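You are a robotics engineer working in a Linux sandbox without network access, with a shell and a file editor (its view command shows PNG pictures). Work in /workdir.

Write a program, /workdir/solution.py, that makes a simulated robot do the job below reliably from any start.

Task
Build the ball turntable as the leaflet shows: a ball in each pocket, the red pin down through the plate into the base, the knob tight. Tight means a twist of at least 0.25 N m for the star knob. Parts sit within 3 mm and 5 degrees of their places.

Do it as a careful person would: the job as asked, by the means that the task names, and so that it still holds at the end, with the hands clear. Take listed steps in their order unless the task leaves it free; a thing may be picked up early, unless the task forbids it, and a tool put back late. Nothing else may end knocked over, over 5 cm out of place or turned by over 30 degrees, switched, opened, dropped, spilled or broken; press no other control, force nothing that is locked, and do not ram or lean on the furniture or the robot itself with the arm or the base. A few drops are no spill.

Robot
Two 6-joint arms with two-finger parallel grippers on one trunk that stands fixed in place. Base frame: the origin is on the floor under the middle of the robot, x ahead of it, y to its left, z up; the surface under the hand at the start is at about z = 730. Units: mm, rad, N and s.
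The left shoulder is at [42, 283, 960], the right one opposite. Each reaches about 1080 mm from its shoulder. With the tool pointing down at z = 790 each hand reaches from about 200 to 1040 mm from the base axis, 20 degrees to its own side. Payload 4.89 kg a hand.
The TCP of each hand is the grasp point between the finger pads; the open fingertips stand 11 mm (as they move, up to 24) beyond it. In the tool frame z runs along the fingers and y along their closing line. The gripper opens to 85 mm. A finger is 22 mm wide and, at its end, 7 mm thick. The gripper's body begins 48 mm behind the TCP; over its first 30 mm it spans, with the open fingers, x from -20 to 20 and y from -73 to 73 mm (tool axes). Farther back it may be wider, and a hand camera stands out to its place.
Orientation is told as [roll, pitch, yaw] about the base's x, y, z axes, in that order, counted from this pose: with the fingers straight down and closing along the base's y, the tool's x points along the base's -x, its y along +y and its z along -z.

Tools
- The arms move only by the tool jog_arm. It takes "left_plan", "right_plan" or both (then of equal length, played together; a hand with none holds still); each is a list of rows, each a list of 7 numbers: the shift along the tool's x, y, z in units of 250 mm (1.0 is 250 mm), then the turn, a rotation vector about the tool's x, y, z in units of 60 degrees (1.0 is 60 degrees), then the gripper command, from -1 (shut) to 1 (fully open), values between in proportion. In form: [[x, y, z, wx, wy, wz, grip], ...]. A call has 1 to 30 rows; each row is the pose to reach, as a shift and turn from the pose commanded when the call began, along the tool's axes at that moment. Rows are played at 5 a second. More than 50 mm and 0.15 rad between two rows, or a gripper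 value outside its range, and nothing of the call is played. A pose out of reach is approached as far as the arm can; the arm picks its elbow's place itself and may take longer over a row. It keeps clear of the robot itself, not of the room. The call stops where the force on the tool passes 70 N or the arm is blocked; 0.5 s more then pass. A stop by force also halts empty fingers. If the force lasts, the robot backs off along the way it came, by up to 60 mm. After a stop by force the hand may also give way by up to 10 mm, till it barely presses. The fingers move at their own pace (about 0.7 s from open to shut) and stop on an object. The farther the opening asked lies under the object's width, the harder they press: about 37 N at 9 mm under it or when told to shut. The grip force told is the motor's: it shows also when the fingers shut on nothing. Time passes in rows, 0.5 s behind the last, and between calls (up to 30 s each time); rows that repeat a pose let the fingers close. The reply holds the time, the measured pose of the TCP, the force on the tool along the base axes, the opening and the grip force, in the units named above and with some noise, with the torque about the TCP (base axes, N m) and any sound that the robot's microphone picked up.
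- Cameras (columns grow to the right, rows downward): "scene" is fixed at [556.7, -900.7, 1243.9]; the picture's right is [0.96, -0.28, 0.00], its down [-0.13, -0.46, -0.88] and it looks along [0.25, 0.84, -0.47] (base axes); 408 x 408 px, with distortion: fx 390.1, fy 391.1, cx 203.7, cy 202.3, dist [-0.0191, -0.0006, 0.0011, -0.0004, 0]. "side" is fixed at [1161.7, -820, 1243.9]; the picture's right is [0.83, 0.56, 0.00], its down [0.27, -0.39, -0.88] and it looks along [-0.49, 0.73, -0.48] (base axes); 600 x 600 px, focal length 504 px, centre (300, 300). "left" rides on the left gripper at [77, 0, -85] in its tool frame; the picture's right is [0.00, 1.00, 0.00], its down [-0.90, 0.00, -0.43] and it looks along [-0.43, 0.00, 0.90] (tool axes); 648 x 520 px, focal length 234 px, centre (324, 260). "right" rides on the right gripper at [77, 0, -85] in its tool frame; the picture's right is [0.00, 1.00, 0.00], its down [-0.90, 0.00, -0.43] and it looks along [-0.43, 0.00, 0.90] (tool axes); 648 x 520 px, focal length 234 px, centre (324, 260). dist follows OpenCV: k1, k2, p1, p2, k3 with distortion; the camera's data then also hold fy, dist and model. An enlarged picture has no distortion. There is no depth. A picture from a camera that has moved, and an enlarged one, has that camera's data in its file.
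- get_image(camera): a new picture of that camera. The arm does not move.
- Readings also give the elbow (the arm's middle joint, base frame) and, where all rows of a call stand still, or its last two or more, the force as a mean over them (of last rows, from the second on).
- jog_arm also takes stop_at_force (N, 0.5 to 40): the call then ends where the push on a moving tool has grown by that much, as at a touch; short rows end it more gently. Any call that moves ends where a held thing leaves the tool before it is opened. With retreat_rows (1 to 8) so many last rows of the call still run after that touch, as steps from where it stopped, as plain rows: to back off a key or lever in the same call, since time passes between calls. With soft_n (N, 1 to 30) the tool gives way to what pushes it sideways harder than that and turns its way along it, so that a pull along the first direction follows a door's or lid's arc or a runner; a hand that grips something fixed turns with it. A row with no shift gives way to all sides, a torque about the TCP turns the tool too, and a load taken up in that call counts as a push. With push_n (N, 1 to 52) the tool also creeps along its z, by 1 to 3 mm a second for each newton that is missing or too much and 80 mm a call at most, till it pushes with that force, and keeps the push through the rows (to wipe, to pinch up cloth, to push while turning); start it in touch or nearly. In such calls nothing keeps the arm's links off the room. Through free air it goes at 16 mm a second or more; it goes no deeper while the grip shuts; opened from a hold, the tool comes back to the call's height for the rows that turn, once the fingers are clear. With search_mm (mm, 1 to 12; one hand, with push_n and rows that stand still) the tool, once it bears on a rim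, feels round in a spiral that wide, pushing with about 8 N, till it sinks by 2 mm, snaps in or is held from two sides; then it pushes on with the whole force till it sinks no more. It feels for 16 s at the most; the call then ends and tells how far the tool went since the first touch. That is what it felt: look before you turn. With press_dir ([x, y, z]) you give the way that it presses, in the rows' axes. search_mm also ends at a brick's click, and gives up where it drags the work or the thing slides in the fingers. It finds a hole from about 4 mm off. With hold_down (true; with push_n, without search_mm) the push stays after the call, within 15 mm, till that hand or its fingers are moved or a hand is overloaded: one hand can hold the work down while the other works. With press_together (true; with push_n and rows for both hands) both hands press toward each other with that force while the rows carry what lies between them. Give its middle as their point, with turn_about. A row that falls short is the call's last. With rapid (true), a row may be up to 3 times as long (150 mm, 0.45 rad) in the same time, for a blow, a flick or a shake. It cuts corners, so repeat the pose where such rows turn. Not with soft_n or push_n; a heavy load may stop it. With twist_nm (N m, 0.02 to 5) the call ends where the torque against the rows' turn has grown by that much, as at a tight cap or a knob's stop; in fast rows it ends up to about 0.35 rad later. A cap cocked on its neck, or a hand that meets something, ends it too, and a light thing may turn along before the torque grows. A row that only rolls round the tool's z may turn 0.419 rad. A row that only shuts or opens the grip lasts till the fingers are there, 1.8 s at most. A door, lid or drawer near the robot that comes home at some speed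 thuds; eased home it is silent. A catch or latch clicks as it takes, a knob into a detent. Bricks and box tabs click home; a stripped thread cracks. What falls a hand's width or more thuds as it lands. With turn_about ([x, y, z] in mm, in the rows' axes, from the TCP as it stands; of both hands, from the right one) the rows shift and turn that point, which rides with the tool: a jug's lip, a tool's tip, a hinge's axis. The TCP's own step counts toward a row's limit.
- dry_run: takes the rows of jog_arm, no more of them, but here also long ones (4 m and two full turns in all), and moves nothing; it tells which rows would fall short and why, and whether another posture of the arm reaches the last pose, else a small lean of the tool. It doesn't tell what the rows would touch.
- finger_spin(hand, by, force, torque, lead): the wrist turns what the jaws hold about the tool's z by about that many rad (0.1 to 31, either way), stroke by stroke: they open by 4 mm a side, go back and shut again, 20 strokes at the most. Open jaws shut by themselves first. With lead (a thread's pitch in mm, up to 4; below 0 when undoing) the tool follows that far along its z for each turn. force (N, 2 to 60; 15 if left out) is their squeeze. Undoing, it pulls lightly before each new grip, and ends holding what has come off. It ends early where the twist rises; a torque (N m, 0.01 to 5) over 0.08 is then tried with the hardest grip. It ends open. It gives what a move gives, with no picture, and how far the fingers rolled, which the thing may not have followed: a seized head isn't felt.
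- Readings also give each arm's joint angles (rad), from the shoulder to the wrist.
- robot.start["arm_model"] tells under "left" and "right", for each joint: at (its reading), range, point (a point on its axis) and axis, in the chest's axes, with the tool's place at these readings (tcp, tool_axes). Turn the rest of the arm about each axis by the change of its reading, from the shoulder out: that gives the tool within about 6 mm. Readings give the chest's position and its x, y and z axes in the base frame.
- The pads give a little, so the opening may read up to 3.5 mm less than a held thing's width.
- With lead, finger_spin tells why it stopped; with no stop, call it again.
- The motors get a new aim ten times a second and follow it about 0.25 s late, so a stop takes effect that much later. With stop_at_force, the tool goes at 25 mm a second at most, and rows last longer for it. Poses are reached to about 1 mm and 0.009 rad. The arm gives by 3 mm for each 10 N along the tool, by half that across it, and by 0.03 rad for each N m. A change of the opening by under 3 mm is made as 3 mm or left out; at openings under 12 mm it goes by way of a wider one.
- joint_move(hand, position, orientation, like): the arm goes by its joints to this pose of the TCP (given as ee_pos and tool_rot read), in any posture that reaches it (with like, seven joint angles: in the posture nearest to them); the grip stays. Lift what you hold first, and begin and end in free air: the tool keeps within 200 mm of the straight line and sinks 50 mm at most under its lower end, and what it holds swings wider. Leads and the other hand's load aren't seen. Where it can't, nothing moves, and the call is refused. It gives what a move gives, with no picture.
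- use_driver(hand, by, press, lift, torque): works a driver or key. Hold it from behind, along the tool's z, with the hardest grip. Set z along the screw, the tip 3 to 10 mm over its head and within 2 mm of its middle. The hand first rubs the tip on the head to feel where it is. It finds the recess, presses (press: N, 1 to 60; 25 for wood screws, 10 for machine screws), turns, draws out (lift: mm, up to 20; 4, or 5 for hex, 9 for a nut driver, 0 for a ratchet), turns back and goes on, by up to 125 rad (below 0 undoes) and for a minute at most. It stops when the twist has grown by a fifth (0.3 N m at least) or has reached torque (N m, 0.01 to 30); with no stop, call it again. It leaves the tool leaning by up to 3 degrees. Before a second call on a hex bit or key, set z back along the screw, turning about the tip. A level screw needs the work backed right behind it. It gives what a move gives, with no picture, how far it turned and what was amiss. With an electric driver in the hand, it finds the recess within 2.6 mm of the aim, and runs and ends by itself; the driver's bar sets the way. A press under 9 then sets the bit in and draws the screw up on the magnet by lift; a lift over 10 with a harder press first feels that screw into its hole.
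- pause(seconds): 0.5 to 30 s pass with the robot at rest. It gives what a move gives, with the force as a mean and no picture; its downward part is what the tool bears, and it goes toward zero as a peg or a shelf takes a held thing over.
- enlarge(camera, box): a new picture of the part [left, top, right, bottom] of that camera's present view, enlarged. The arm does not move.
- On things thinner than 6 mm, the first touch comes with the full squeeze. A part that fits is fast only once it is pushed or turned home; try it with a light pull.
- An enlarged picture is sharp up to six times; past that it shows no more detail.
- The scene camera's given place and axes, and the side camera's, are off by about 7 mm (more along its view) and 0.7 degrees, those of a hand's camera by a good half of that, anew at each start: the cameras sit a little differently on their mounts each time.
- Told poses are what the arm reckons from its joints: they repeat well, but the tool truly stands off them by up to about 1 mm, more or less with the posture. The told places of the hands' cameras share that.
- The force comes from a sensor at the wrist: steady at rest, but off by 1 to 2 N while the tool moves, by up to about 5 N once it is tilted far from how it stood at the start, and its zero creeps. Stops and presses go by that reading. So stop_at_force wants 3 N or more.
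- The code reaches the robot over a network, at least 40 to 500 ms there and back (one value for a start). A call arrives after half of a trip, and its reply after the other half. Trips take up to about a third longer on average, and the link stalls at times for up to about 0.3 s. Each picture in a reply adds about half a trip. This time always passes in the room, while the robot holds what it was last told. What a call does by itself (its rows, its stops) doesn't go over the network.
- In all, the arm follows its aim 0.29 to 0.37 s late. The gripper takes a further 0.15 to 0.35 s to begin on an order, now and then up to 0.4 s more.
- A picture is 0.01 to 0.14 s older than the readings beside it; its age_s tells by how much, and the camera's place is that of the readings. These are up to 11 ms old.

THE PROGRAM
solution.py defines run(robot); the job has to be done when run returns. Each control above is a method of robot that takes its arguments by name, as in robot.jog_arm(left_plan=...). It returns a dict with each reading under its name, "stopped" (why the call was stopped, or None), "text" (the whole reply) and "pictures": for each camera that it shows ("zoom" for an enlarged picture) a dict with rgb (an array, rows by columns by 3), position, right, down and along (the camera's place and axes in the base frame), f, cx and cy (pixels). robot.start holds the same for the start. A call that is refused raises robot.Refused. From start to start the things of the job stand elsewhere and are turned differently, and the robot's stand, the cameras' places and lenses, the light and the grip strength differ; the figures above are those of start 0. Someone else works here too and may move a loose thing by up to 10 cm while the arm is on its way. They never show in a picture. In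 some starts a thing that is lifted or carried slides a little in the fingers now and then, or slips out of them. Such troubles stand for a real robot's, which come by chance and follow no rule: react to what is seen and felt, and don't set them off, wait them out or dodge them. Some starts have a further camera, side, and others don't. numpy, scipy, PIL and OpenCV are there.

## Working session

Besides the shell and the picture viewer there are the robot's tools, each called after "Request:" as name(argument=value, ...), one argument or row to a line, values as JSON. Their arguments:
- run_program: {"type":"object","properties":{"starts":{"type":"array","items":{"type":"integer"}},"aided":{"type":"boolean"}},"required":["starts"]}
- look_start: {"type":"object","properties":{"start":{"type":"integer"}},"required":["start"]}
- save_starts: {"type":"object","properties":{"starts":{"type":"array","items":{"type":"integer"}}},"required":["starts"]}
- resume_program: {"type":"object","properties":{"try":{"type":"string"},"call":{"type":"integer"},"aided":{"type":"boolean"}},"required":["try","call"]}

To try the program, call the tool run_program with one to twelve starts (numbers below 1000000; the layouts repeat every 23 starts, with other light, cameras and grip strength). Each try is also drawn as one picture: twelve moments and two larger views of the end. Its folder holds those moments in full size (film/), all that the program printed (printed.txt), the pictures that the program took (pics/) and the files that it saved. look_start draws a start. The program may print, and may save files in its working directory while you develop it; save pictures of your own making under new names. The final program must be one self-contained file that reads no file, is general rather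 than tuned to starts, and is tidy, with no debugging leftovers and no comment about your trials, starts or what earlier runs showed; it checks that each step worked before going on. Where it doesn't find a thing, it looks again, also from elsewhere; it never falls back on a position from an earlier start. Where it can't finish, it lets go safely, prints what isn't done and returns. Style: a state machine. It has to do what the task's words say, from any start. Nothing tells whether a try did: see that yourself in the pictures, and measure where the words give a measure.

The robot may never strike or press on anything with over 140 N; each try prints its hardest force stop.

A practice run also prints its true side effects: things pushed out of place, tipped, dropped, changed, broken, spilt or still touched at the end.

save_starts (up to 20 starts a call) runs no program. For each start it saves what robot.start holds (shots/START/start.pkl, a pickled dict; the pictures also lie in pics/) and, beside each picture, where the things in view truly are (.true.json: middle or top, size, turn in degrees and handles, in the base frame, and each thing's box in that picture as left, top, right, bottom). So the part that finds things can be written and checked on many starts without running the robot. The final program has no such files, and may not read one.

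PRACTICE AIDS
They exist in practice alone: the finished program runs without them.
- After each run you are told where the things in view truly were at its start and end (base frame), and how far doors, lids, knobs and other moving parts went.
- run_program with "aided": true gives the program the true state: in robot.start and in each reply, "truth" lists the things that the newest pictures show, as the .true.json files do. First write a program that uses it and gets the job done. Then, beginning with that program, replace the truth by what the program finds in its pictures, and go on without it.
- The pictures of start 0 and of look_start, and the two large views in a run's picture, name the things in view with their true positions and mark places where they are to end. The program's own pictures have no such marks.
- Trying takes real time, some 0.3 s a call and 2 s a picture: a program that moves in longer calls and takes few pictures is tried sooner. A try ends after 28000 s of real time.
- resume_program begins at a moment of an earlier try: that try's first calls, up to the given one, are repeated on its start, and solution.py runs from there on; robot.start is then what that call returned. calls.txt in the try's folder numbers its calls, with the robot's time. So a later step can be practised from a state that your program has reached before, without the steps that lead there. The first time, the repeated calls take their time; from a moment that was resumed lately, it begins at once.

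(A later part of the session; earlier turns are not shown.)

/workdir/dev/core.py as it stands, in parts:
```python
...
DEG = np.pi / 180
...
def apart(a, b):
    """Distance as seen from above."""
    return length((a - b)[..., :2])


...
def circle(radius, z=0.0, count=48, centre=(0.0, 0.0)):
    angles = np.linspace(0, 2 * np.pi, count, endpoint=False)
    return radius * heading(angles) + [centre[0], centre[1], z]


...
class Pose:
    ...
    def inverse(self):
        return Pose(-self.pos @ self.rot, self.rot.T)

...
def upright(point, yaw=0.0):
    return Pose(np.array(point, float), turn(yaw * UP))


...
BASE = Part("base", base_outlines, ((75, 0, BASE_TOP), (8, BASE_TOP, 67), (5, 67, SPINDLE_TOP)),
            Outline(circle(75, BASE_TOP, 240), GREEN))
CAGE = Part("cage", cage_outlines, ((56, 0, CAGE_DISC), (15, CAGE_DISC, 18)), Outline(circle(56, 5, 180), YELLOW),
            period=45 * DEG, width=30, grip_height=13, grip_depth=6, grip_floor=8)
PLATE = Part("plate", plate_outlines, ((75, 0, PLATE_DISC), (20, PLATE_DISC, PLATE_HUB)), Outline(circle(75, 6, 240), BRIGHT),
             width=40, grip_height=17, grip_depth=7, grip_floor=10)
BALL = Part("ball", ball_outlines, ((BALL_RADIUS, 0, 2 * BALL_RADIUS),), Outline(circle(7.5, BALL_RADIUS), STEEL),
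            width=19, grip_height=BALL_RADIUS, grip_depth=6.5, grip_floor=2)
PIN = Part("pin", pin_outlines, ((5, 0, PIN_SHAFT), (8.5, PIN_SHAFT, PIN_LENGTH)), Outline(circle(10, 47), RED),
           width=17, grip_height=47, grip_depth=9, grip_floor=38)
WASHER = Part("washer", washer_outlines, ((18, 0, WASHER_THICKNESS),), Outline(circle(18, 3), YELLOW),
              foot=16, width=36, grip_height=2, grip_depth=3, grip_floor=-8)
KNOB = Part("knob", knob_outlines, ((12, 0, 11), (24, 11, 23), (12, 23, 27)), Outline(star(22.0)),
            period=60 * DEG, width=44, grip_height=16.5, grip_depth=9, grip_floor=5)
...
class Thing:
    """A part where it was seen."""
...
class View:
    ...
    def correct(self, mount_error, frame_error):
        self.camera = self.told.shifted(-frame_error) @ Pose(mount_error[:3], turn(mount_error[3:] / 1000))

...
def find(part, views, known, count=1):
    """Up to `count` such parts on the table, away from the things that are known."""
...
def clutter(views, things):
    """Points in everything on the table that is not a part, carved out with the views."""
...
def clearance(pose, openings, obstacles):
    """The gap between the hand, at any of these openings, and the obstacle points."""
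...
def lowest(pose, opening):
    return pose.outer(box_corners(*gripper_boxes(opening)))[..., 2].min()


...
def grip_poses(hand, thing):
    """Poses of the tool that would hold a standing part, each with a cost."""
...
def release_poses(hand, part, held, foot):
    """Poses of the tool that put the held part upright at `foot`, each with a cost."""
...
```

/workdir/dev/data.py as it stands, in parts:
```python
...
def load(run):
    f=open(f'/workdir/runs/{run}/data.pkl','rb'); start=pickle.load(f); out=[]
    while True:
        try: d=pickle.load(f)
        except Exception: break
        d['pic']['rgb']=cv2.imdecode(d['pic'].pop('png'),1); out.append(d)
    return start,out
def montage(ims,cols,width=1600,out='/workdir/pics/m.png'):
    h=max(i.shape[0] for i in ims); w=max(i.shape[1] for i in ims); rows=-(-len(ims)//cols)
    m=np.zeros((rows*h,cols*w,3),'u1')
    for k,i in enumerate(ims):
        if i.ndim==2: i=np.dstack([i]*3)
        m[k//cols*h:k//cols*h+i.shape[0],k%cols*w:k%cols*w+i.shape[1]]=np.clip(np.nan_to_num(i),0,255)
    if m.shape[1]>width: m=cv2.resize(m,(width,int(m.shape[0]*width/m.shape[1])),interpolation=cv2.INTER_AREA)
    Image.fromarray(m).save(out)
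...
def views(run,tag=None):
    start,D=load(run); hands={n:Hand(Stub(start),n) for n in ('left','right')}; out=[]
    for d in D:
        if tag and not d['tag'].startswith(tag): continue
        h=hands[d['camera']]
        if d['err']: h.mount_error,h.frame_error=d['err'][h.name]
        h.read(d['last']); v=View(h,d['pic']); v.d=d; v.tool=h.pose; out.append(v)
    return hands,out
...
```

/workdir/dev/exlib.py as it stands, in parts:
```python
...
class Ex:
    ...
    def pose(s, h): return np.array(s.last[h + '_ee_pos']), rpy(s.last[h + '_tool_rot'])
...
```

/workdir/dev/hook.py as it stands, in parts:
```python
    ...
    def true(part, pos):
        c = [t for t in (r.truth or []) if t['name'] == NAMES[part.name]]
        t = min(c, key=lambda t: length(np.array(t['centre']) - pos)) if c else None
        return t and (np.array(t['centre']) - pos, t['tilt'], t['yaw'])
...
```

```bash
cd /workdir && cat src/70_job.py; cat dev/hook.py dev/rec.py dev/data.py
```

```text
# ---------------------------------------------------------------------------- the job

# Where each camera stands for the survey: ahead, to its own side, height, and the tool's lean.
SURVEY = [(645, 300, 1110, 10), (645, 60, 1110, 10), (800, 60, 1030, 16), (800, 300, 1030, 16)]
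# Views of the base for the calibration: distance, then the wrist's roll, lean and aside in degrees.
CALIBRATION = [(195, -90, 0, 0), (280, -20, 0, 35), (210, 0, 35, 0), (240, 20, 0, -35), (195, 90, 0, 0)]
IN_HAND = np.array([2.0, 0.3, 2.0, 0.004, 0.04, 0.1])
THREAD_PITCH = 1.5
TIGHT = 0.25


class Job:
    """The state machine. Each state is a method that returns the next state."""

    def __init__(self, robot):
        self.robot = robot
        self.hands = [Hand(robot, "left"), Hand(robot, "right")]
        self.calibrated = False
        self.base = None
        self.loose = []             # things that wait on the table
        self.fitted = {}            # part: thing, for all but the balls
        self.filled = set()         # numbers of the pockets with a ball
        self.clutter = np.zeros((0, 3))
        self.step = self.fit_cage   # the step of the leaflet that is due
        self.setbacks = 0

    def run(self):
        state = self.survey
        while state:
            try:
                state = state()
            except Setback as trouble:
                print(f"{self.step.__name__}: {trouble}")
                return

    def go_on(self, step):
        self.step = step
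        return step

    # -- what is where

    def pocket(self, number):
        return at_height(self.fitted[CAGE].pose.outer(POCKETS[number]), TABLE + BASE_TOP)

    def on_spindle(self, height):
        return self.base.pose.pos + height * UP

    def assembly(self):
        balls = [Thing(BALL, upright(self.pocket(number))) for number in self.filled]
        return [self.base, *self.fitted.values(), *balls]

    def obstacles(self, but=None):
        things = [thing for thing in self.assembly() + self.loose if thing is not but]
        return np.vstack([self.clutter] + [surface(thing) for thing in things])

    def use(self, hand):
        """Gets the other arm out of the way."""
        for other in self.hands:
            if other is not hand:
                other.park()
        return hand

    def upright_hand(self):
        """The hand that works on the spindle with its fingers straight down."""
        pose = Pose(self.on_spindle(100.0), POINTING_DOWN)
        return max(self.hands, key=lambda hand: hand.spare_reach(pose))

    # -- states that look

    def survey(self):
        views = []
        for hand in self.hands:
            self.use(hand).set_opening(FULL_OPENING)
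            for ahead, aside, height, lean in SURVEY:
                rot = tool_rotation(0.0, lean * DEG)
                camera = np.array([ahead, np.sign(hand.shoulder[1]) * aside - 50.0, height])
                hand.travel(hand.within_reach(Pose(camera - rot @ CAMERA, rot)))
                views.append(hand.look([104, 0, 544, 353]))
        base = candidates_base(views)
        if not self.calibrated:
            base = self.calibrate_cameras(base)
            for view in views:
                view.correct(view.hand.mount_error, view.hand.frame_error)
        self.base = Thing(BASE, index_hole(views, base, BASE_TOP))
        self.loose = []
        for part in (CAGE, PLATE, PIN, WASHER, KNOB, BALL):
            if part not in self.fitted:
                count = len(POCKETS) - len(self.filled) if part is BALL else 1
                self.loose += find(part, views, self.assembly() + self.loose, count)
        self.clutter = clutter(views, self.assembly() + self.loose)
        return self.step

    def calibrate_cameras(self, base):
        """Finds how the hand cameras sit, and brings both arms to one frame, that of the base."""
        common = None
        for hand in reversed(self.hands):
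            self.use(hand)
            views, middle = [], base.pos + BASE_TOP * UP
            for distance, *angles in CALIBRATION:
                hand.travel(hand.viewpoint(middle, distance, *np.radians(angles)))
                views.append(hand.look_at(middle, 90.0))
            result = calibrate(hand, views, base)
            if result is None:
                raise Setback("the views of the base don't agree")
            mount_error, seen = result
            common = at_height(seen.pos, TABLE) if common is None else common
            hand.set_errors(mount_error, hand.frame_error + seen.pos - common)
        self.calibrated = True
        return upright(common)

    def turntable_outlines(self, eye):
        """The outlines of what is built so far that are centred on the spindle."""
        if PLATE in self.fitted:
            top, lines = PLATE_SEAT, plate_outlines(eye - PLATE_SEAT * UP)
        elif CAGE in self.fitted:
            top, lines = BASE_TOP, cage_outlines(eye - BASE_TOP * UP)[:2]
        else:
            return base_outlines(eye)
        lines = [Outline(line.points + top * UP, line.contrast, line.shown) for line in lines]
        return lines if PLATE in self.fitted else lines + [base_rim(eye)]

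    def see_turntable(self, view):
        """Brings the place of the turntable up to date."""
        seen = locate(BASE, [view], self.base.pose, 12.0, ON_TABLE * [1, 1, 0, 0, 0, 0], self.turntable_outlines)
        if seen.support < 0.4:
            raise Setback("the turntable is not where it was")
        shift = seen.pose.pos - self.base.pose.pos
        for thing in (self.base, *self.fitted.values()):
            thing.pose = thing.pose.shifted(shift)

    def see_cage(self, view):
        cage = self.fitted[CAGE]
        seen = locate(CAGE, [view], cage.pose, 3.0)
        if seen.support < 0.4:
            raise Setback("the cage is not where it was")
        cage.pose = upright(seen.pose.pos, cage.pose.yaw + wrap(seen.pose.yaw - cage.pose.yaw, CAGE.period))

    def see_held(self, hand, part, held, view=None):
        """Where the part now sits in the fingers; it may have slid."""
        self.check_grip(hand, part)
        guess = hand.pose @ held
        view = view or hand.look_at(guess.outer(np.outer([0, part.height], UP)), part.radius + 8)
        leeway = IN_HAND * ([1, 1, 1, 0, 0, 0] if part is BALL else 1)
        pose, support = fit(part.outlines, [view], guess, leeway, 4.0, hand.pose.rot, part.grip_height)
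        self.note_held(hand, part, held, hand.pose.inverse() @ pose, support)
        return held

    def note_held(self, *a):
        pass

    # -- moves that several steps share

    def check_grip(self, hand, part):
        if not part.width - 5 < hand.width < part.width + 4.5:
            raise Setback(f"the fingers don't hold the {part.name}")

    def waiting(self, part):
        things = [thing for thing in self.loose if thing.part is part]
        if not things:
            raise Setback(f"no {part.name} in sight")
        return things

    def pick_up(self, thing, hand, pose, destination, straight=False):
        """Looks closely, grips the thing and lifts it. Returns its pose in the tool's frame."""
        part = thing.part
        self.use(hand).opening = open_for(part)
        hand.travel(pose.raised_to(CRUISE))
        view = hand.look_at(thing.pose.pos + part.height / 2 * UP, part.radius + 25)
        seen = locate(part, [view], thing.pose, 12.0)
        self.note_seen(seen, view)
        if seen.support < 0.35:
            raise Setback(f"the {part.name} is not where it was")
        pose = pose.shifted(seen.pose.pos - thing.pose.pos)
        thing.pose = seen.pose
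        above = pose.shifted((part.height - part.grip_floor + 8) * UP).raised_to(pose.pos[2] + 12)
        hand.move(pose.raised_to(CRUISE - 20), above)
        if hand.move(pose, step=5.0, stop_at_force=5.0):
            raise Setback(f"the fingers met something over the {part.name}")
        hand.set_opening(0.0)
        self.check_grip(hand, part)
        held = hand.pose.inverse() @ thing.pose
        held.pos[1] -= held.outer(part.grip_height * UP)[1]
        self.loose.remove(thing)
        hand.move(pose.shifted(8 * UP), step=8.0)
        return held

    def note_seen(self, *a):
        pass

    def carry_height(self, part, held, hand):
        foot = (hand.aim @ held).pos
        return max(CRUISE, hand.aim.pos[2] + TABLE + SPINDLE_TOP + 10 - foot[2])

    def fetch(self, part, destination, straight=False):
        """Takes a waiting part such that it can go to the destination. Returns the hand and the grip."""
        hands = [self.upright_hand()] if straight else self.hands
        thing = self.waiting(part)[0]
        plan = plan_grip(hands, thing, self.obstacles(but=thing), destination, straight)
        if plan is None:
            self.bring_near(thing)
            plan = plan_grip(hands, thing, self.obstacles(but=thing), destination, straight)
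        if plan is None:
            raise Setback(f"no way to take the {part.name}")
        return plan[0], self.pick_up(thing, *plan, destination, straight)

    def free_spot(self, part):
        """A bare place on the table, on the robot's side of the turntable."""
        obstacles = self.obstacles()
        spots = [self.base.pose.pos + distance * heading(angle) for distance in (140, 170, 200)
                 for angle in np.radians(np.arange(100, 261, 10))]
        return max(spots, key=lambda spot: min(apart(obstacles, spot).min(), part.radius + 45)
                   - 0.05 * apart(spot, self.base.pose.pos - [150, 0, 0]))

    def bring_near(self, thing):
        """Sets a thing down where the hands can take it with their fingers straight down."""
        part, spot = thing.part, self.free_spot(thing.part)
        plan = plan_grip(self.hands, thing, self.obstacles(but=thing), spot)
        if plan is None:
            raise Setback(f"the {part.name} is out of reach")
        hand, held = plan[0], self.pick_up(thing, *plan, spot)
        pose = self.hover(hand, part, held, spot)
        held = self.see_held(hand, part, held)
        pose = self.aim_at(hand, part, held, spot)
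        hand.move(pose.shifted(8 * UP))
        hand.move(pose.shifted(-1 * UP), step=2.5, stop_at_force=4.0)
        thing.pose = upright(spot, (hand.pose @ held).yaw)
        self.loose.append(thing)
        self.let_go(hand, part)

    def hover(self, hand, part, held, foot, preference=lambda pose: 0.0, stand_off=0.0):
        plan = plan_release(hand, part, held, [foot], self.obstacles(), preference)
        if plan is None:
            raise Setback(f"no way to put the {part.name} down")
        height = self.carry_height(part, held, hand)
        above = plan[1].raised_to(height)
        if stand_off:
            side = unit(at_height(above.rot[:, 1], 0.0))
            hand.travel(max((above.shifted(k * stand_off * side) for k in (-1, 1)),
                            key=lambda pose: min(hand.spare_reach(pose), 10) - 0.01 * apart(pose.pos, hand.aim.pos)), height, 30.0)
            view = hand.look_at(self.on_spindle(BASE_TOP), 85.0)
            view.hide(Thing(part, hand.pose @ held))
            self.see_turntable(view)
        hand.travel(hand.within_reach(above), height, 30.0)
        return plan[1]

    def aim_at(self, hand, part, held, foot):
        """The pose, turned as little as may be from the present one, that stands the part at `foot`."""
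        now = hand.aim @ held
        rot = turn(swing(now.axis, UP)) @ hand.aim.rot
        return Pose(foot - rot @ held.pos, rot)

    def let_go(self, hand, part):
        hand.set_opening(let_go_of(part))
        hand.move(hand.aim.shifted(10 * UP), step=10.0)
        hand.move(hand.within_reach(hand.aim.raised_to(max(CRUISE, hand.aim.pos[2] + 25))))

    def thread_on(self, hand, part, held, seat):
        """Lowers the held part over the spindle down to its seat."""
        pose = self.aim_at(hand, part, held, self.on_spindle(seat))
        hand.move(pose.shifted((SPINDLE_TOP + 3 - seat) * UP), step=8.0)
        stopped = hand.move(pose.shifted(-1.0 * UP), step=3.0, stop_at_force=8.0)
        short = hand.pose.pos[2] - pose.pos[2]
        if short > 2.0:
            raise Setback(f"the {part.name} stops {short:.0f} mm short of its seat: {stopped}")

    # -- the steps of the leaflet

    def fit_cage(self):
        seat = self.on_spindle(BASE_TOP)
        hand, held = self.fetch(CAGE, seat)
        self.hover(hand, CAGE, held, seat, stand_off=120.0)
        held = self.see_held(hand, CAGE, held)
        self.thread_on(hand, CAGE, held, BASE_TOP)
        self.fitted[CAGE] = Thing(CAGE, upright(self.on_spindle(BASE_TOP), (hand.pose @ held).yaw))
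        self.let_go(hand, CAGE)
        self.see_cage(hand.look_at(seat, 75.0))
        return self.go_on(self.fit_ball)

    def fit_ball(self):
        empty = [number for number in range(len(POCKETS)) if number not in self.filled]
        if not empty:
            return self.go_on(self.fit_plate)
        self.loose.sort(key=lambda thing: -thing.pose.pos[1])
        seat = self.on_spindle(BASE_TOP)
        hand, held = self.fetch(BALL, seat)
        plan = plan_release(hand, BALL, held, [self.pocket(number) for number in empty], self.obstacles())
        if plan is None:
            raise Setback("no way to put the ball down")
        number, pose = empty[plan[0]], plan[1]
        planned = self.pocket(number)
        hand.travel(hand.within_reach(pose.raised_to(CRUISE)), step=30.0)
        view = hand.look_at(np.array([seat, hand.pose.outer(held.pos)]), 60.0)
        held = self.see_held(hand, BALL, held, view)
        view.hide(Thing(BALL, hand.pose @ held))
        self.see_cage(view)
        pose = pose.shifted(self.pocket(number) - planned)
        hand.move(pose.shifted(45 * UP), step=20.0)
        if hand.move(pose, step=5.0, stop_at_force=5.0):
            raise Setback("the fingers met something over the pocket")
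        self.let_go(hand, BALL)
        self.see_cage(hand.look_at(seat, 70.0))
        self.filled.add(number)
        return self.fit_ball

    def fit_plate(self):
        seat = self.on_spindle(PLATE_SEAT)
        hand, held = self.fetch(PLATE, seat)
        self.hover(hand, PLATE, held, seat, stand_off=135.0)
        held = self.see_held(hand, PLATE, held)
        self.thread_on(hand, PLATE, held, PLATE_SEAT)
        self.fitted[PLATE] = Thing(PLATE, upright(self.on_spindle(PLATE_SEAT)))
        self.let_go(hand, PLATE)
        return self.go_on(self.line_up_holes)

    def see_plate(self, view):
        self.see_turntable(view)
        pose = index_hole([view], self.fitted[PLATE].pose, PLATE_DISC)
        if pose is None:
            raise Setback("the plate's hole is not in sight")
        self.fitted[PLATE].pose = pose

    def line_up_holes(self):
        hand, plate = self.use(self.upright_hand()), self.fitted[PLATE]
        hand.opening = open_for(PLATE)
        hand.travel(hand.viewpoint(plate.pose.pos, 210.0))
        self.see_plate(hand.look_at(plate.pose.pos, 85.0))
        angle = wrap(self.base.pose.yaw - plate.pose.yaw)
        print("misaligned", np.degrees(angle))
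        if abs(angle) < 1.0 * DEG:
            return self.go_on(self.fit_pin)
        point = plate.pose.pos + (PLATE.grip_floor + 1 + fingertip(PLATE.width)) * UP
        start, end = (Pose(point, tool_rotation(hand.outward(point) + k * angle / 2)) for k in (-1, 1))
        hand.travel(start.raised_to(CRUISE))
        if hand.move(start, step=5.0, stop_at_force=5.0):
            raise Setback("the fingers met something over the plate")
        hand.set_opening(0.0)
        self.check_grip(hand, PLATE)
        hand.play(hand.line(start, end, 5.0, 0.08) + [end] * 3)
        self.let_go(hand, PLATE)
        return self.line_up_holes

    def fit_pin(self):
        plate = self.fitted[PLATE]
        depth = PLATE_SEAT + PLATE_DISC - PIN_SHAFT
        hand, held = self.fetch(PIN, self.base.pose.outer(INDEX_HOLE + depth * UP))
        self.hover(hand, PIN, held, self.base.pose.outer(INDEX_HOLE + depth * UP))
        held = self.see_held(hand, PIN, held)
        view = hand.look_at(plate.pose.pos, 85.0)
        view.hide(Thing(PIN, hand.pose @ held))
        self.see_plate(view)
        upper, lower = plate.pose.outer(INDEX_HOLE + PLATE_DISC * UP), self.base.pose.outer(INDEX_HOLE + depth * UP)
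        entry, seated = (self.aim_at(hand, PIN, held, foot) for foot in (upper, lower))
        hand.move(entry.shifted(4 * UP), step=8.0)
        stopped = hand.move(entry.shifted(-10 * UP), seated.shifted(14 * UP), seated.shifted(-1 * UP), step=3.0, stop_at_force=8.0)
        short = hand.pose.pos[2] - seated.pos[2]
        if short > 2.0:
            raise Setback(f"the pin stops {short:.0f} mm short of its seat: {stopped}")
        self.fitted[PIN] = Thing(PIN, upright(lower))
        self.let_go(hand, PIN)
        hand.look_at(lower + 45 * UP, 30.0)
        return self.go_on(self.fit_washer)

    def fit_washer(self):
        seat = PLATE_SEAT + PLATE_HUB
        hand, held = self.fetch(WASHER, self.on_spindle(seat))
        pose = self.hover(hand, WASHER, held, self.on_spindle(seat))
        drop = (pose @ held).pos[2] - TABLE - seat
        held = self.see_held(hand, WASHER, held)
        view = hand.look_at(self.fitted[PLATE].pose.pos, 85.0)
        view.hide(Thing(WASHER, hand.pose @ held))
        self.see_turntable(view)
        self.thread_on(hand, WASHER, held, seat + drop)
        self.fitted[WASHER] = Thing(WASHER, upright(self.on_spindle(seat)))
        self.let_go(hand, WASHER)
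        hand.look_at(self.on_spindle(seat), 30.0)
        return self.go_on(self.fit_knob)

    def fit_knob(self):
        seat = PLATE_SEAT + PLATE_HUB + WASHER_THICKNESS
        hand, held = self.fetch(KNOB, self.on_spindle(seat), straight=True)
        self.hover(hand, KNOB, held, self.on_spindle(SPINDLE_TOP), lambda pose: 3 * (hand.posture(pose)[1] - 2.0) ** 2)
        held = self.see_held(hand, KNOB, held)
        view = hand.look_at(self.fitted[PLATE].pose.pos, 85.0)
        view.hide(Thing(KNOB, hand.pose @ held))
        self.see_turntable(view)
        pose = self.aim_at(hand, KNOB, held, self.on_spindle(SPINDLE_TOP))
        hand.move(pose.shifted(3 * UP), step=8.0)
        hand.move(pose.shifted(-9 * UP), step=1.5, stop_at_force=4.0)
        print("knob foot at", (hand.pose @ held).pos - self.base.pose.pos)
        return None


def candidates_base(views):
    scores = rim_scores(BASE, views)
    return upright(MAP[np.unravel_index(scores.argmax(), scores.shape)])


def run(robot):
    Job(robot).run()
NAMES=dict(base='turntable base',cage='ball cage',plate='turntable plate',ball='steel ball',pin='index pin',washer='thrust washer',knob='star knob')
np.set_printoptions(suppress=True, precision=1, linewidth=200)
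import sys
def run(robot):
    r = Recorder(robot); job = Job(r); r.hands = job.hands
    def say(*a): print('#', *a, file=r.log, flush=True)
    def true(part, pos):
        c = [t for t in (r.truth or []) if t['name'] == NAMES[part.name]]
        t = min(c, key=lambda t: length(np.array(t['centre']) - pos)) if c else None
        return t and (np.array(t['centre']) - pos, t['tilt'], t['yaw'])
    def note_seen(seen, view): say('seen', seen.part.name, seen.pose.pos, round(seen.support, 2), round(seen.pose.yaw / DEG), 'truth-', true(seen.part, seen.pose.outer(seen.part.height / 2 * UP)))
    def note_held(hand, part, old, new, support):
        say('held', part.name, 'fit-exp', new.outer(part.grip_height * UP) - old.outer(part.grip_height * UP), turn_vector(new.rot @ old.rot.T) / DEG, round(support, 2), 'truth-exp', true(part, (hand.pose @ old).outer(part.height / 2 * UP)))
        pickle.dump(dict(n=r.n, part=part.name, held=(old.pos, old.rot)), notes); notes.flush()
    notes = open('notes.pkl', 'wb')
    job.note_seen, job.note_held = note_seen, note_held
    look = Hand.look
    def tagged(self, box):
        f = sys._getframe(1); names = []
        while f and len(names) < 4:
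            if f.f_code.co_name not in ('look_at', 'run', '<module>'): names.append(f.f_code.co_name)
            f = f.f_back
        r.tag = '<'.join(n for n in names if not n.startswith('_')); return look(self, box)
    Hand.look = tagged
    job.run()


# ======== development hooks ========
import pickle, time, os, zlib
class Recorder:
    def __init__(s, robot):
        s.r = robot; s.start = robot.start; s.Refused = robot.Refused; s.n = 0; s.last = robot.start; s.tag = ''
        s.log = open('log.txt', 'w'); s.f = open('data.pkl', 'wb'); s.truth = robot.start.get('truth'); s.t0 = time.time()
        pickle.dump({k: v for k, v in robot.start.items() if k != 'pictures'}, s.f)
    def __getattr__(s, name):
        def call(**kw):
            r = getattr(s.r, name)(**kw); s.n += 1
            if r.get('truth') is not None: s.truth = r['truth']
            opts = {k: (len(v) if k.endswith('plan') else v) for k, v in kw.items()}
            if 't' in r:
                s.last = r
                h = kw.get('hand') or ('left' if 'left_plan' in kw else 'right' if 'right_plan' in kw else getattr(s, 'h', 'right')); s.h = h
                extra = [l for l in r['text'].split('\n') if not l.startswith(('t:', 'left_', 'right_', 'chest', 'left joints', 'right joints'))]
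                print(s.n, r['t'], name, opts, r[h + '_ee_pos'], r[h + '_tool_rot'], 'F', r[h + '_ft_force'], 'M', r[h + '_moment'], 'w', r[h + '_width'], r[h + '_grip_force'], r['stopped'] or '', *extra, file=s.log, flush=True)
            else:
                print(s.n, name, opts, s.tag, f'[{time.time() - s.t0:.0f}s]', file=s.log, flush=True)
            for k, p in (r.get('pictures') or {}).items():
                p = dict(p); p['png'] = cv2.imencode('.png', p.pop('rgb'))[1]
                pickle.dump(dict(n=s.n, tag=s.tag, camera=kw.get('camera'), pic=p, truth=r.get('truth'), last={k: v for k, v in s.last.items() if k not in ('pictures', 'truth', 'text')},
                                 err={h.name: (h.mount_error, h.frame_error) for h in getattr(s, 'hands', [])} if 'hands' in s.__dict__ else {}), s.f); s.f.flush()
            return r
        if name in ('h', 'hands'): raise AttributeError(name)
        return call
import pickle, numpy as np, cv2, glob
from PIL import Image
np.set_printoptions(suppress=True,precision=2,linewidth=200)
def load(run):
    f=open(f'/workdir/runs/{run}/data.pkl','rb'); start=pickle.load(f); out=[]
    while True:
        try: d=pickle.load(f)
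        except Exception: break
        d['pic']['rgb']=cv2.imdecode(d['pic'].pop('png'),1); out.append(d)
    return start,out
def montage(ims,cols,width=1600,out='/workdir/pics/m.png'):
    h=max(i.shape[0] for i in ims); w=max(i.shape[1] for i in ims); rows=-(-len(ims)//cols)
    m=np.zeros((rows*h,cols*w,3),'u1')
    for k,i in enumerate(ims):
        if i.ndim==2: i=np.dstack([i]*3)
        m[k//cols*h:k//cols*h+i.shape[0],k%cols*w:k%cols*w+i.shape[1]]=np.clip(np.nan_to_num(i),0,255)
    if m.shape[1]>width: m=cv2.resize(m,(width,int(m.shape[0]*width/m.shape[1])),interpolation=cv2.INTER_AREA)
    Image.fromarray(m).save(out)
import core
from core import *
class Stub:
    def __init__(s,start): s.start=start
def views(run,tag=None):
    start,D=load(run); hands={n:Hand(Stub(start),n) for n in ('left','right')}; out=[]
    for d in D:
        if tag and not d['tag'].startswith(tag): continue
        h=hands[d['camera']]
        if d['err']: h.mount_error,h.frame_error=d['err'][h.name]
        h.read(d['last']); v=View(h,d['pic']); v.d=d; v.tool=h.pose; out.append(v)
    return hands,out
def truths(vs):
    T={}
    for v in vs:
        for t in v.d['truth'] or []: T[(t['name'],tuple(t['centre']))]=t
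    return list(T.values())
NAMES=dict(base='turntable base',cage='ball cage',plate='turntable plate',ball='steel ball',pin='index pin',washer='thrust washer',knob='star knob')
def draw(v,outl=None,pose=None,gam=.7):
    im=(255*(v.d['pic']['rgb']/255.)**gam).astype('u1').copy()
    cs,_=cv2.findContours((v.clear<.5).astype('u1'),cv2.RETR_LIST,cv2.CHAIN_APPROX_NONE); cv2.drawContours(im,cs,-1,(255,0,255),1)
    if outl:
        e=v.edges(outl,pose,2.0); px=v.project(pose.outer(e.points)); m=np.zeros(len(px)); m[e.found]=abs(e.misses(pose))
        for p,f,k in zip(px,e.found,m): cv2.circle(im,tuple(int(round(x*4)) for x in p),5,(0,255,0) if f and k<.8+.12*v.scale(pose.pos) else (255,0,0),-1,shift=2)
    return im
def calibrated(run):
    hands,V=views(run); T=truths(V); B=[t for t in T if t['name']=='turntable base'][0]['centre']; first=None
    for n,h in hands.items():
        vs=[v for v in V if v.hand is h and v.d['tag']=='calib']
        m,b=calibrate(h,vs,upright([B[0]+3,B[1]-3,730]))
        if first is None: first=at_height(b.pos,730)
        h.set_errors(m,h.frame_error+b.pos-first)
        for v in V:
            if v.hand is h: v.correct(h.mount_error,h.frame_error)
    return hands,V,T,first
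```

```bash
cd /workdir && ls runs runs/007_start0 && cut -c1-260 runs/007_start0/log.txt | grep -n '^#' ; tail -30 runs/007_start0/log.txt | cut -c1-260; nproc
```

```text
runs:
002_start0
003_start0
004_start0
005_start0
006_start0
006_start26
006_start29
006_start34
007_start0

runs/007_start0:
calls.txt
data.pkl
film
film.png
log.txt
notes.pkl
pics
printed.txt
solution.py
45:# seen cage [706.9  86.4 730. ] 0.9 8 truth- (array([0.1, 0.6, 0. ]), 0, 8.0)
54:# held cage fit-exp [ 0.2 -0.1  0.2] [-0.1 -0.2  0.2] 0.8 truth-exp (array([ 0.4,  0.3, -0.5]), 0, -5.0)
64:# seen ball [705.5 -27.2 730. ] 0.75 14 truth- (array([0.5, 0.2, 0.5]), 0, 142.0)
71:# held ball fit-exp [ 0.7 -0.3 -1.6] [-0.  0. -0.] 0.62 truth-exp (array([0.6, 0.3, 0.7]), 0, 134.0)
80:# seen ball [ 631.5 -116.8  730. ] 0.78 -4 truth- (array([0.5, 0.8, 0.5]), 0, 65.0)
87:# held ball fit-exp [ 2.  -0.3 -2.1] [0. 0. 0.] 0.44 truth-exp (array([0.2, 0.4, 0.4]), 0, 64.0)
96:# seen ball [ 660.1 -158.5  730. ] 0.72 22 truth- (array([-0.1,  0.5,  0.5]), 0, -80.0)
103:# held ball fit-exp [ 0.7 -0.1 -1.4] [ 0. -0.  0.] 0.57 truth-exp (array([ 0.9, -0.1, -0.1]), 0, -55.0)
112:# seen ball [ 599.2 -295.9  730. ] 0.88 6 truth- (array([-0.2,  0.9,  0.5]), 0, -1.0)
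119:# held ball fit-exp [ 3.2 -0.1 -4.7] [-0. -0.  0.] 0.26 truth-exp (array([0.4, 0.4, 1. ]), 1, 41.0)
128:# seen ball [ 844.2 -378.8  730. ] 0.78 0 truth- (array([0.8, 0.8, 0.5]), 0, -158.0)
135:# held ball fit-exp [ 2.5 -0.5 -3. ] [-0.  0. -0.] 0.37 truth-exp (array([0. , 0.3, 0.1]), 10, 171.0)
144:# seen ball [ 928.2 -398.3  730. ] 0.8 5 truth- (array([0.8, 0.3, 0.5]), 0, -89.0)
151:# held ball fit-exp [-0.8  0.2  1.3] [ 0. -0.  0.] 0.43 truth-exp (array([ 0.7, -0.2, -0. ]), 10, -130.0)
160:# seen ball [ 780.6 -413.2  730. ] 0.75 14 truth- (array([0.4, 0.2, 0.5]), 0, -150.0)
167:# held ball fit-exp [ 0.7 -0.3 -0. ] [-0. -0.  0.] 0.33 truth-exp (array([ 0.6, -0.1,  0.7]), 5, 146.0)
176:# seen ball [ 762.3 -458.5  730. ] 0.72 6 truth- (array([0.7, 0.5, 0.5]), 0, 72.0)
183:# held ball fit-exp [ 1.7 -0.5 -2. ] [-0. -0.  0.] 0.61 truth-exp (array([ 0.9, -0.7, -0.3]), 0, 101.0)
193:# seen plate [878.3 106.6 730. ] 0.93 5 truth- (array([0.7, 0.4, 0. ]), 0, 79.0)
202:# held plate fit-exp [ 0.4  0.2 -0.6] [-0.  -0.1  0.2] 0.78 truth-exp (array([ 0.2,  0.9, -0.1]), 0, 65.0)
223:# seen pin [ 946.9 -331.4  730. ] 0.77 -15 truth- (array([ 0.1,  0.4, -0.3]), 0, 84.0)
230:# held pin fit-exp [-1.1 -0.5  1.3] [-0.1 -2.3  0.7] 0.75 truth-exp (array([0.3, 0.5, 0.3]), 1, 99.0)
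188 481.4 jog_arm {'left_plan': 16} [520.7, 441.9, 1009.1] [-0.004, -0.002, -0.002] F [0.2, -1.6, 0.2] M [0.22, -0.04, -0.01] w 50.6 0.0 
189 484.9 jog_arm {'right_plan': 13} [847.4, -93.2, 877.0] [-0.002, -0.004, 0.234] F [-0.9, 0.2, 0.1] M [-0.01, -0.17, 0.02] w 58.9 0.1 
190 enlarge {'camera': 'right', 'box': [205, 150, 442, 341]} line_up_holes [752s]
191 488.7 jog_arm {'right_plan': 11} [850.1, -92.5, 848.9] [0.0, -0.001, 1.586] F [-0.9, 0.3, 0.8] M [-0.03, -0.15, 0.01] w 58.9 0.0 
192 491.8 jog_arm {'right_plan': 11, 'stop_at_force': 5.0} [850.0, -92.7, 801.5] [0.0, -0.002, 1.585] F [-1.3, 0.2, 0.7] M [-0.02, -0.2, 0.03] w 58.9 0.1 
193 494.1 jog_arm {'right_plan': 4} [850.1, -92.7, 801.8] [0.0, -0.002, 1.585] F [-1.2, 0.2, 0.7] M [-0.01, -0.2, 0.02] w 40.0 36.9 
194 499.1 jog_arm {'right_plan': 20} [850.0, -92.9, 801.8] [-0.002, -0.002, -0.002] F [-1.2, 0.6, 1.0] M [-0.07, -0.19, 0.02] w 40.0 36.6 
195 503.5 jog_arm {'right_plan': 17} [849.9, -92.9, 801.8] [-0.002, -0.002, -1.115] F [-1.2, 0.4, 0.8] M [-0.04, -0.21, 0.03] w 40.0 36.5 
196 505.8 jog_arm {'right_plan': 4} [849.9, -92.9, 801.8] [-0.002, -0.002, -1.115] F [-1.3, 0.6, 1.1] M [-0.06, -0.19, 0.02] w 50.6 0.0 
197 507.4 jog_arm {'right_plan': 3} [849.8, -92.8, 811.2] [-0.002, -0.002, -1.115] F [-1.2, 0.1, 0.4] M [0.0, -0.2, 0.02] w 50.6 0.1 
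198 508.7 jog_arm {'right_plan': 2} [849.9, -92.8, 849.2] [-0.002, -0.002, -1.115] F [-1.1, 0.1, 0.6] M [-0.01, -0.18, 0.01] w 50.6 0.0 
199 511.9 jog_arm {'right_plan': 11} [848.6, -92.7, 877.3] [0.002, -0.003, 0.234] F [-1.1, 0.3, 0.1] M [-0.02, -0.17, 0.01] w 58.2 0.1 
200 enlarge {'camera': 'right', 'box': [205, 150, 442, 340]} line_up_holes [810s]
201 515.1 jog_arm {'right_plan': 7} [947.1, -331.6, 849.1] [-0.002, -0.004, -0.049] F [-1.4, 0.1, 0.5] M [-0.01, -0.21, 0.02] w 35.5 0.1 
202 enlarge {'camera': 'right', 'box': [270, 208, 378, 295]} pick_up<fetch<fit_pin [814s]
# seen pin [ 946.9 -331.4  730. ] 0.77 -15 truth- (array([ 0.1,  0.4, -0.3]), 0, 84.0)
203 517.5 jog_arm {'right_plan': 4} [946.9, -331.5, 820.2] [-0.002, -0.004, -0.049] F [-1.1, 0.5, 1.0] M [-0.06, -0.17, 0.02] w 35.5 0.1 
204 519.8 jog_arm {'right_plan': 7, 'stop_at_force': 5.0} [947.0, -331.4, 792.0] [-0.002, -0.004, -0.049] F [-1.0, 0.3, 0.7] M [-0.03, -0.16, 0.03] w 35.5 0.1 
205 522.1 jog_arm {'right_plan': 4} [947.1, -331.4, 791.5] [0.0, 0.005, -0.049] F [-1.1, 0.0, 0.4] M [0.03, -0.17, 0.03] w 16.6 36.6 
206 523.5 jog_arm {'right_plan': 2} [946.9, -331.4, 799.6] [0.0, 0.003, -0.049] F [-1.0, 0.1, 0.1] M [0.0, -0.17, 0.0] w 16.6 36.7 
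207 527.5 jog_arm {'right_plan': 15} [784.8, -93.4, 877.9] [-0.002, 0.004, 0.215] F [-0.9, -0.2, 0.1] M [0.05, -0.14, 0.01] w 16.6 37.3 
208 enlarge {'camera': 'right', 'box': [253, 245, 394, 359]} see_held<fit_pin [828s]
# held pin fit-exp [-1.1 -0.5  1.3] [-0.1 -2.3  0.7] 0.75 truth-exp (array([0.3, 0.5, 0.3]), 1, 99.0)
209 enlarge {'camera': 'right', 'box': [203, 217, 416, 388]} fit_pin [829s]
210 530.7 jog_arm {'right_plan': 6} [784.6, -93.5, 842.6] [-0.003, 0.004, 0.215] F [-0.8, 0.0, 0.2] M [0.01, -0.13, 0.03] w 16.6 36.9 
211 535.3 jog_arm {'right_plan': 18, 'stop_at_force': 8.0} [785.3, -93.3, 802.6] [-0.002, 0.004, 0.215] F [-0.6, 0.1, 0.4] M [0.02, -0.11, 0.02] w 16.6 36.6 
212 537.4 jog_arm {'right_plan': 4} [785.3, -93.3, 802.7] [-0.002, 0.004, 0.223] F [-0.4, 0.2, 1.0] M [-0.01, -0.08, 0.02] w 27.5 0.0 
213 539.0 jog_arm {'right_plan': 3} [785.0, -93.4, 812.9] [-0.002, 0.004, 0.223] F [-1.0, 0.2, 0.6] M [-0.02, -0.16, 0.01] w 27.5 0.0 
214 540.3 jog_arm {'right_plan': 2} [784.3, -92.9, 849.1] [-0.002, 0.004, 0.223] F [-0.5, -0.1, 0.7] M [0.03, -0.08, 0.0] w 27.5 0.1 
215 enlarge {'camera': 'right', 'box': [269, 224, 377, 311]} fit_pin [847s]
2
```

View /workdir/runs/007_start0/film.png

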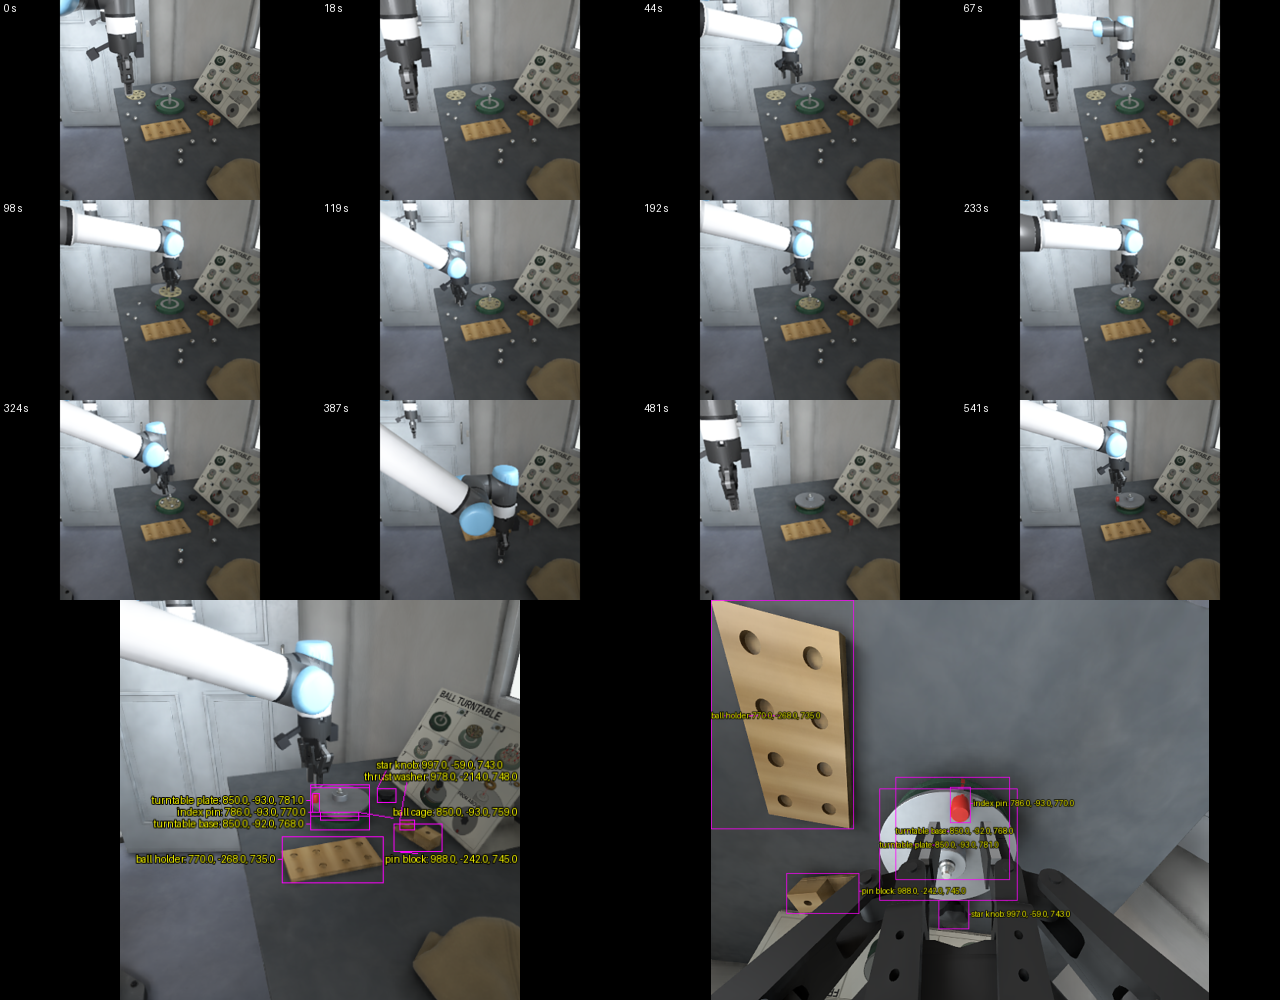

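```bash
cd /workdir && python3 - <<'E'
import json,glob
for s in range(12):
    T={}
    for f in glob.glob(f'shots/{s}/**/*.true.json',recursive=True):
        d=json.load(open(f)); d=d if isinstance(d,list) else d.get('things',d)
        for t in d: T[(t['name'],tuple(t['centre']))]=t
    print(s,' | '.join(f"{k[0].split()[-1]} {int(k[1][0])},{int(k[1][1])},{int(k[1][2])}"+(f" y{int(t['yaw'])}" if 'block' in k[0] or 'holder' in k[0] else '') for k,t in sorted(T.items()) if k[0]!='steel ball'), '| balls z', sorted(set(k[1][2] for k in T if k[0]=='steel ball')), 'x max', max(k[1][0] for k in T if k[0]=='steel ball'))
E
cat > dev/t_w.py <<'E'
from data import *
hands,V=views('007_start0'); S=[v for v in V if v.d['tag'].startswith('survey')]
last=V[-1].d['err']
for h in hands.values(): h.mount_error,h.frame_error=last[h.name]
for v in S: v.correct(v.hand.mount_error,v.hand.frame_error)
base=Thing(BASE,upright([850,-92.5,730])); loose=[]
for part in (CAGE, PLATE, PIN, WASHER, KNOB, BALL): loose+=find(part,S,[base]+loose,8 if part is BALL else 1)
for t in loose: print(t.part.name,t.pose.pos,t.support)
C=clutter(S,[base]+loose); W=[t for t in loose if t.part is WASHER][0]
near=C[apart(C,W.pose.pos)<70]
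ims=[]
for z in np.unique(near[:,2]):
    im=np.zeros((280,280,3),'u1'); p=near[near[:,2]==z]
    for q in p: cv2.circle(im,(int(140-2*(q[1]-W.pose.pos[1])),int(140-2*(q[0]-W.pose.pos[0]))),2,(255,255,255),-1)
    cv2.circle(im,(140,140),36,(255,0,0),1); cv2.putText(im,str(z),(5,20),0,.6,(0,255,0)); ims.append(im)
montage(ims,5,1400)
h=hands['right']
P=sorted(grip_poses(h,W),key=lambda p:p[0]); print(len(P))
for c,p in P[:20]: print(round(c,1),p.pos,p.axis,round(p.yaw/DEG),round(clearance(p,(54,36),near),1),round(lowest(p,54),1), len(release_poses(h,WASHER,p.inverse()@W.pose,np.array([850,-92,793.]))))
E
cd dev && python3 t_w.py
```

```text
0 cage 707,87,739 | holder 770,-268,735 y-90 | pin 947,-331,759 | knob 997,-59,743 | washer 978,-214,748 | base 850,-92,768 | plate 879,107,742 | balls z [740.0] x max 929.0
1 cage 661,116,739 | holder 771,-261,735 y-93 | pin 742,-423,759 | knob 666,-24,743 | washer 958,-209,748 | base 850,-92,768 | plate 903,109,742 | balls z [740.0] x max 991.0
2 cage 682,279,739 | holder 770,-117,735 y-90 | pin 703,-210,759 | knob 669,-11,743 | washer 920,-102,748 | base 850,58,768 | plate 919,241,742 | balls z [740.0] x max 1012.0
3 cage 651,128,739 | holder 770,-218,735 y-90 | pin 969,-124,759 | block 910,-221,745 y-85 | knob 716,-51,743 | washer 907,-191,748 | base 850,-42,768 | plate 853,141,742 | balls z [740.0] x max 972.0
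4 cage 663,51,739 | holder 770,-268,735 y-90 | pin 988,-59,759 | knob 899,-410,743 | washer 922,-268,748 | base 850,-92,768 | plate 863,106,742 | balls z [740.0] x max 1014.0
5 cage 663,19,739 | holder 770,-268,735 y-90 | pin 964,-143,759 | knob 596,-249,743 | washer 918,-223,748 | plate 895,98,742 | balls z [740.0] x max 995.0
6 cage 714,151,739 | holder 770,-218,735 y-90 | pin 778,-325,759 | block 914,-249,745 y-82 | knob 644,24,743 | washer 910,-220,748 | base 850,-42,768 | plate 900,167,742 | balls z [740.0] x max 1041.0
7 cage 680,213,739 | pin 709,-2,759 | knob 689,94,743 | washer 964,-18,748 | plate 905,255,742 | balls z [740.0] x max 987.0
8 cage 697,151,739 | holder 770,-117,735 y-90 | pin 896,-277,759 | knob 607,12,743 | washer 911,-88,748 | plate 880,253,742 | balls z [740.0] x max 987.0
9 cage 674,182,739 | holder 770,-218,735 y-90 | pin 778,-353,759 | knob 711,76,743 | washer 933,-210,748 | base 850,-42,768 | plate 851,146,742 | balls z [740.0] x max 911.0
10 cage 711,165,739 | holder 770,-268,735 y-90 | pin 694,-178,759 | knob 647,-75,743 | washer 939,-229,748 | base 850,-92,768 | plate 904,107,742 | balls z [740.0] x max 947.0
11 cage 771,269,739 | holder 770,-117,735 y-90 | pin 754,-51,759 | knob 704,-245,743 | washer 928,-81,748 | plate 937,266,742 | balls z [740.0] x max 992.0
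cage [707.03  86.61 730.  ] 0.7836456558773425
plate [878.87 106.63 730.  ] 0.7133956386292835
pin [ 947.19 -331.51  730.  ] 0.8433333333333334
washer [ 978.7  -214.61  746.  ] 0.6011904761904762
knob [999.1  -58.35 730.  ] 0.463254593175853
ball [ 930. -400.  730.] 0.8135801951090493
ball [ 764. -460.  730.] 0.789757251739502
ball [ 632. -118.  730.] 0.7891534169514971
ball [ 846. -380.  730.] 0.7844589551289873
ball [ 782. -414.  730.] 0.7671721776326499
ball [706. -30. 730.] 0.7091584205627433
ball [ 660. -160.  730.] 0.7055120468139648
ball [ 598. -296.  730.] 0.679709672927856
200
2.0 [ 975.21 -214.88  767.86] [ 0.17  0.01 -0.98] -176 0.0 745.9 66
2.0 [ 975.21 -214.26  767.86] [ 0.17 -0.02 -0.98] 174 0.0 745.9 66
2.0 [ 975.31 -215.48  767.86] [ 0.17  0.04 -0.98] -166 0.0 745.9 66
2.1 [ 975.51 -216.05  767.86] [ 0.16  0.07 -0.98] -156 0.0 745.9 66
2.1 [ 975.81 -216.59  767.86] [ 0.14  0.1  -0.98] -146 0.0 745.9 66
2.2 [ 975.32 -213.66  767.86] [ 0.17 -0.05 -0.98] 164 0.0 745.9 66
2.5 [ 976.2  -217.06  767.86] [ 0.12  0.12 -0.98] -136 0.0 745.9 66
2.8 [ 975.54 -213.09  767.86] [ 0.16 -0.08 -0.98] 154 0.0 745.9 66
3.0 [ 973.49 -215.01  767.48] [ 0.26  0.02 -0.97] -176 0.0 744.9 56
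3.0 [ 973.5  -214.1   767.48] [ 0.26 -0.03 -0.97] 174 0.0 744.9 56
3.0 [ 973.64 -215.9   767.48] [ 0.25  0.06 -0.97] -166 0.0 744.9 56
3.1 [ 973.67 -213.2   767.48] [ 0.25 -0.07 -0.97] 164 0.0 744.9 56
3.1 [ 973.94 -216.76  767.48] [ 0.24  0.11 -0.97] -156 0.0 744.9 56
3.1 [ 973.99 -212.35  767.48] [ 0.23 -0.11 -0.97] 154 0.0 744.9 56
3.1 [ 974.39 -217.56  767.48] [ 0.21  0.15 -0.97] -146 0.0 744.9 56
3.2 [ 976.66 -217.45  767.86] [ 0.1   0.14 -0.98] -126 0.0 745.9 66
3.3 [ 974.45 -211.57  767.48] [ 0.21 -0.15 -0.97] 144 0.0 744.9 56
3.3 [ 974.97 -218.26  767.48] [ 0.18  0.18 -0.97] -136 0.0 744.9 56
3.4 [ 975.85 -212.57  767.86] [ 0.14 -0.1  -0.98] 144 0.0 745.9 66
3.4 [ 975.66 -218.85  767.48] [ 0.15  0.21 -0.97] -126 0.0 744.9 56
```

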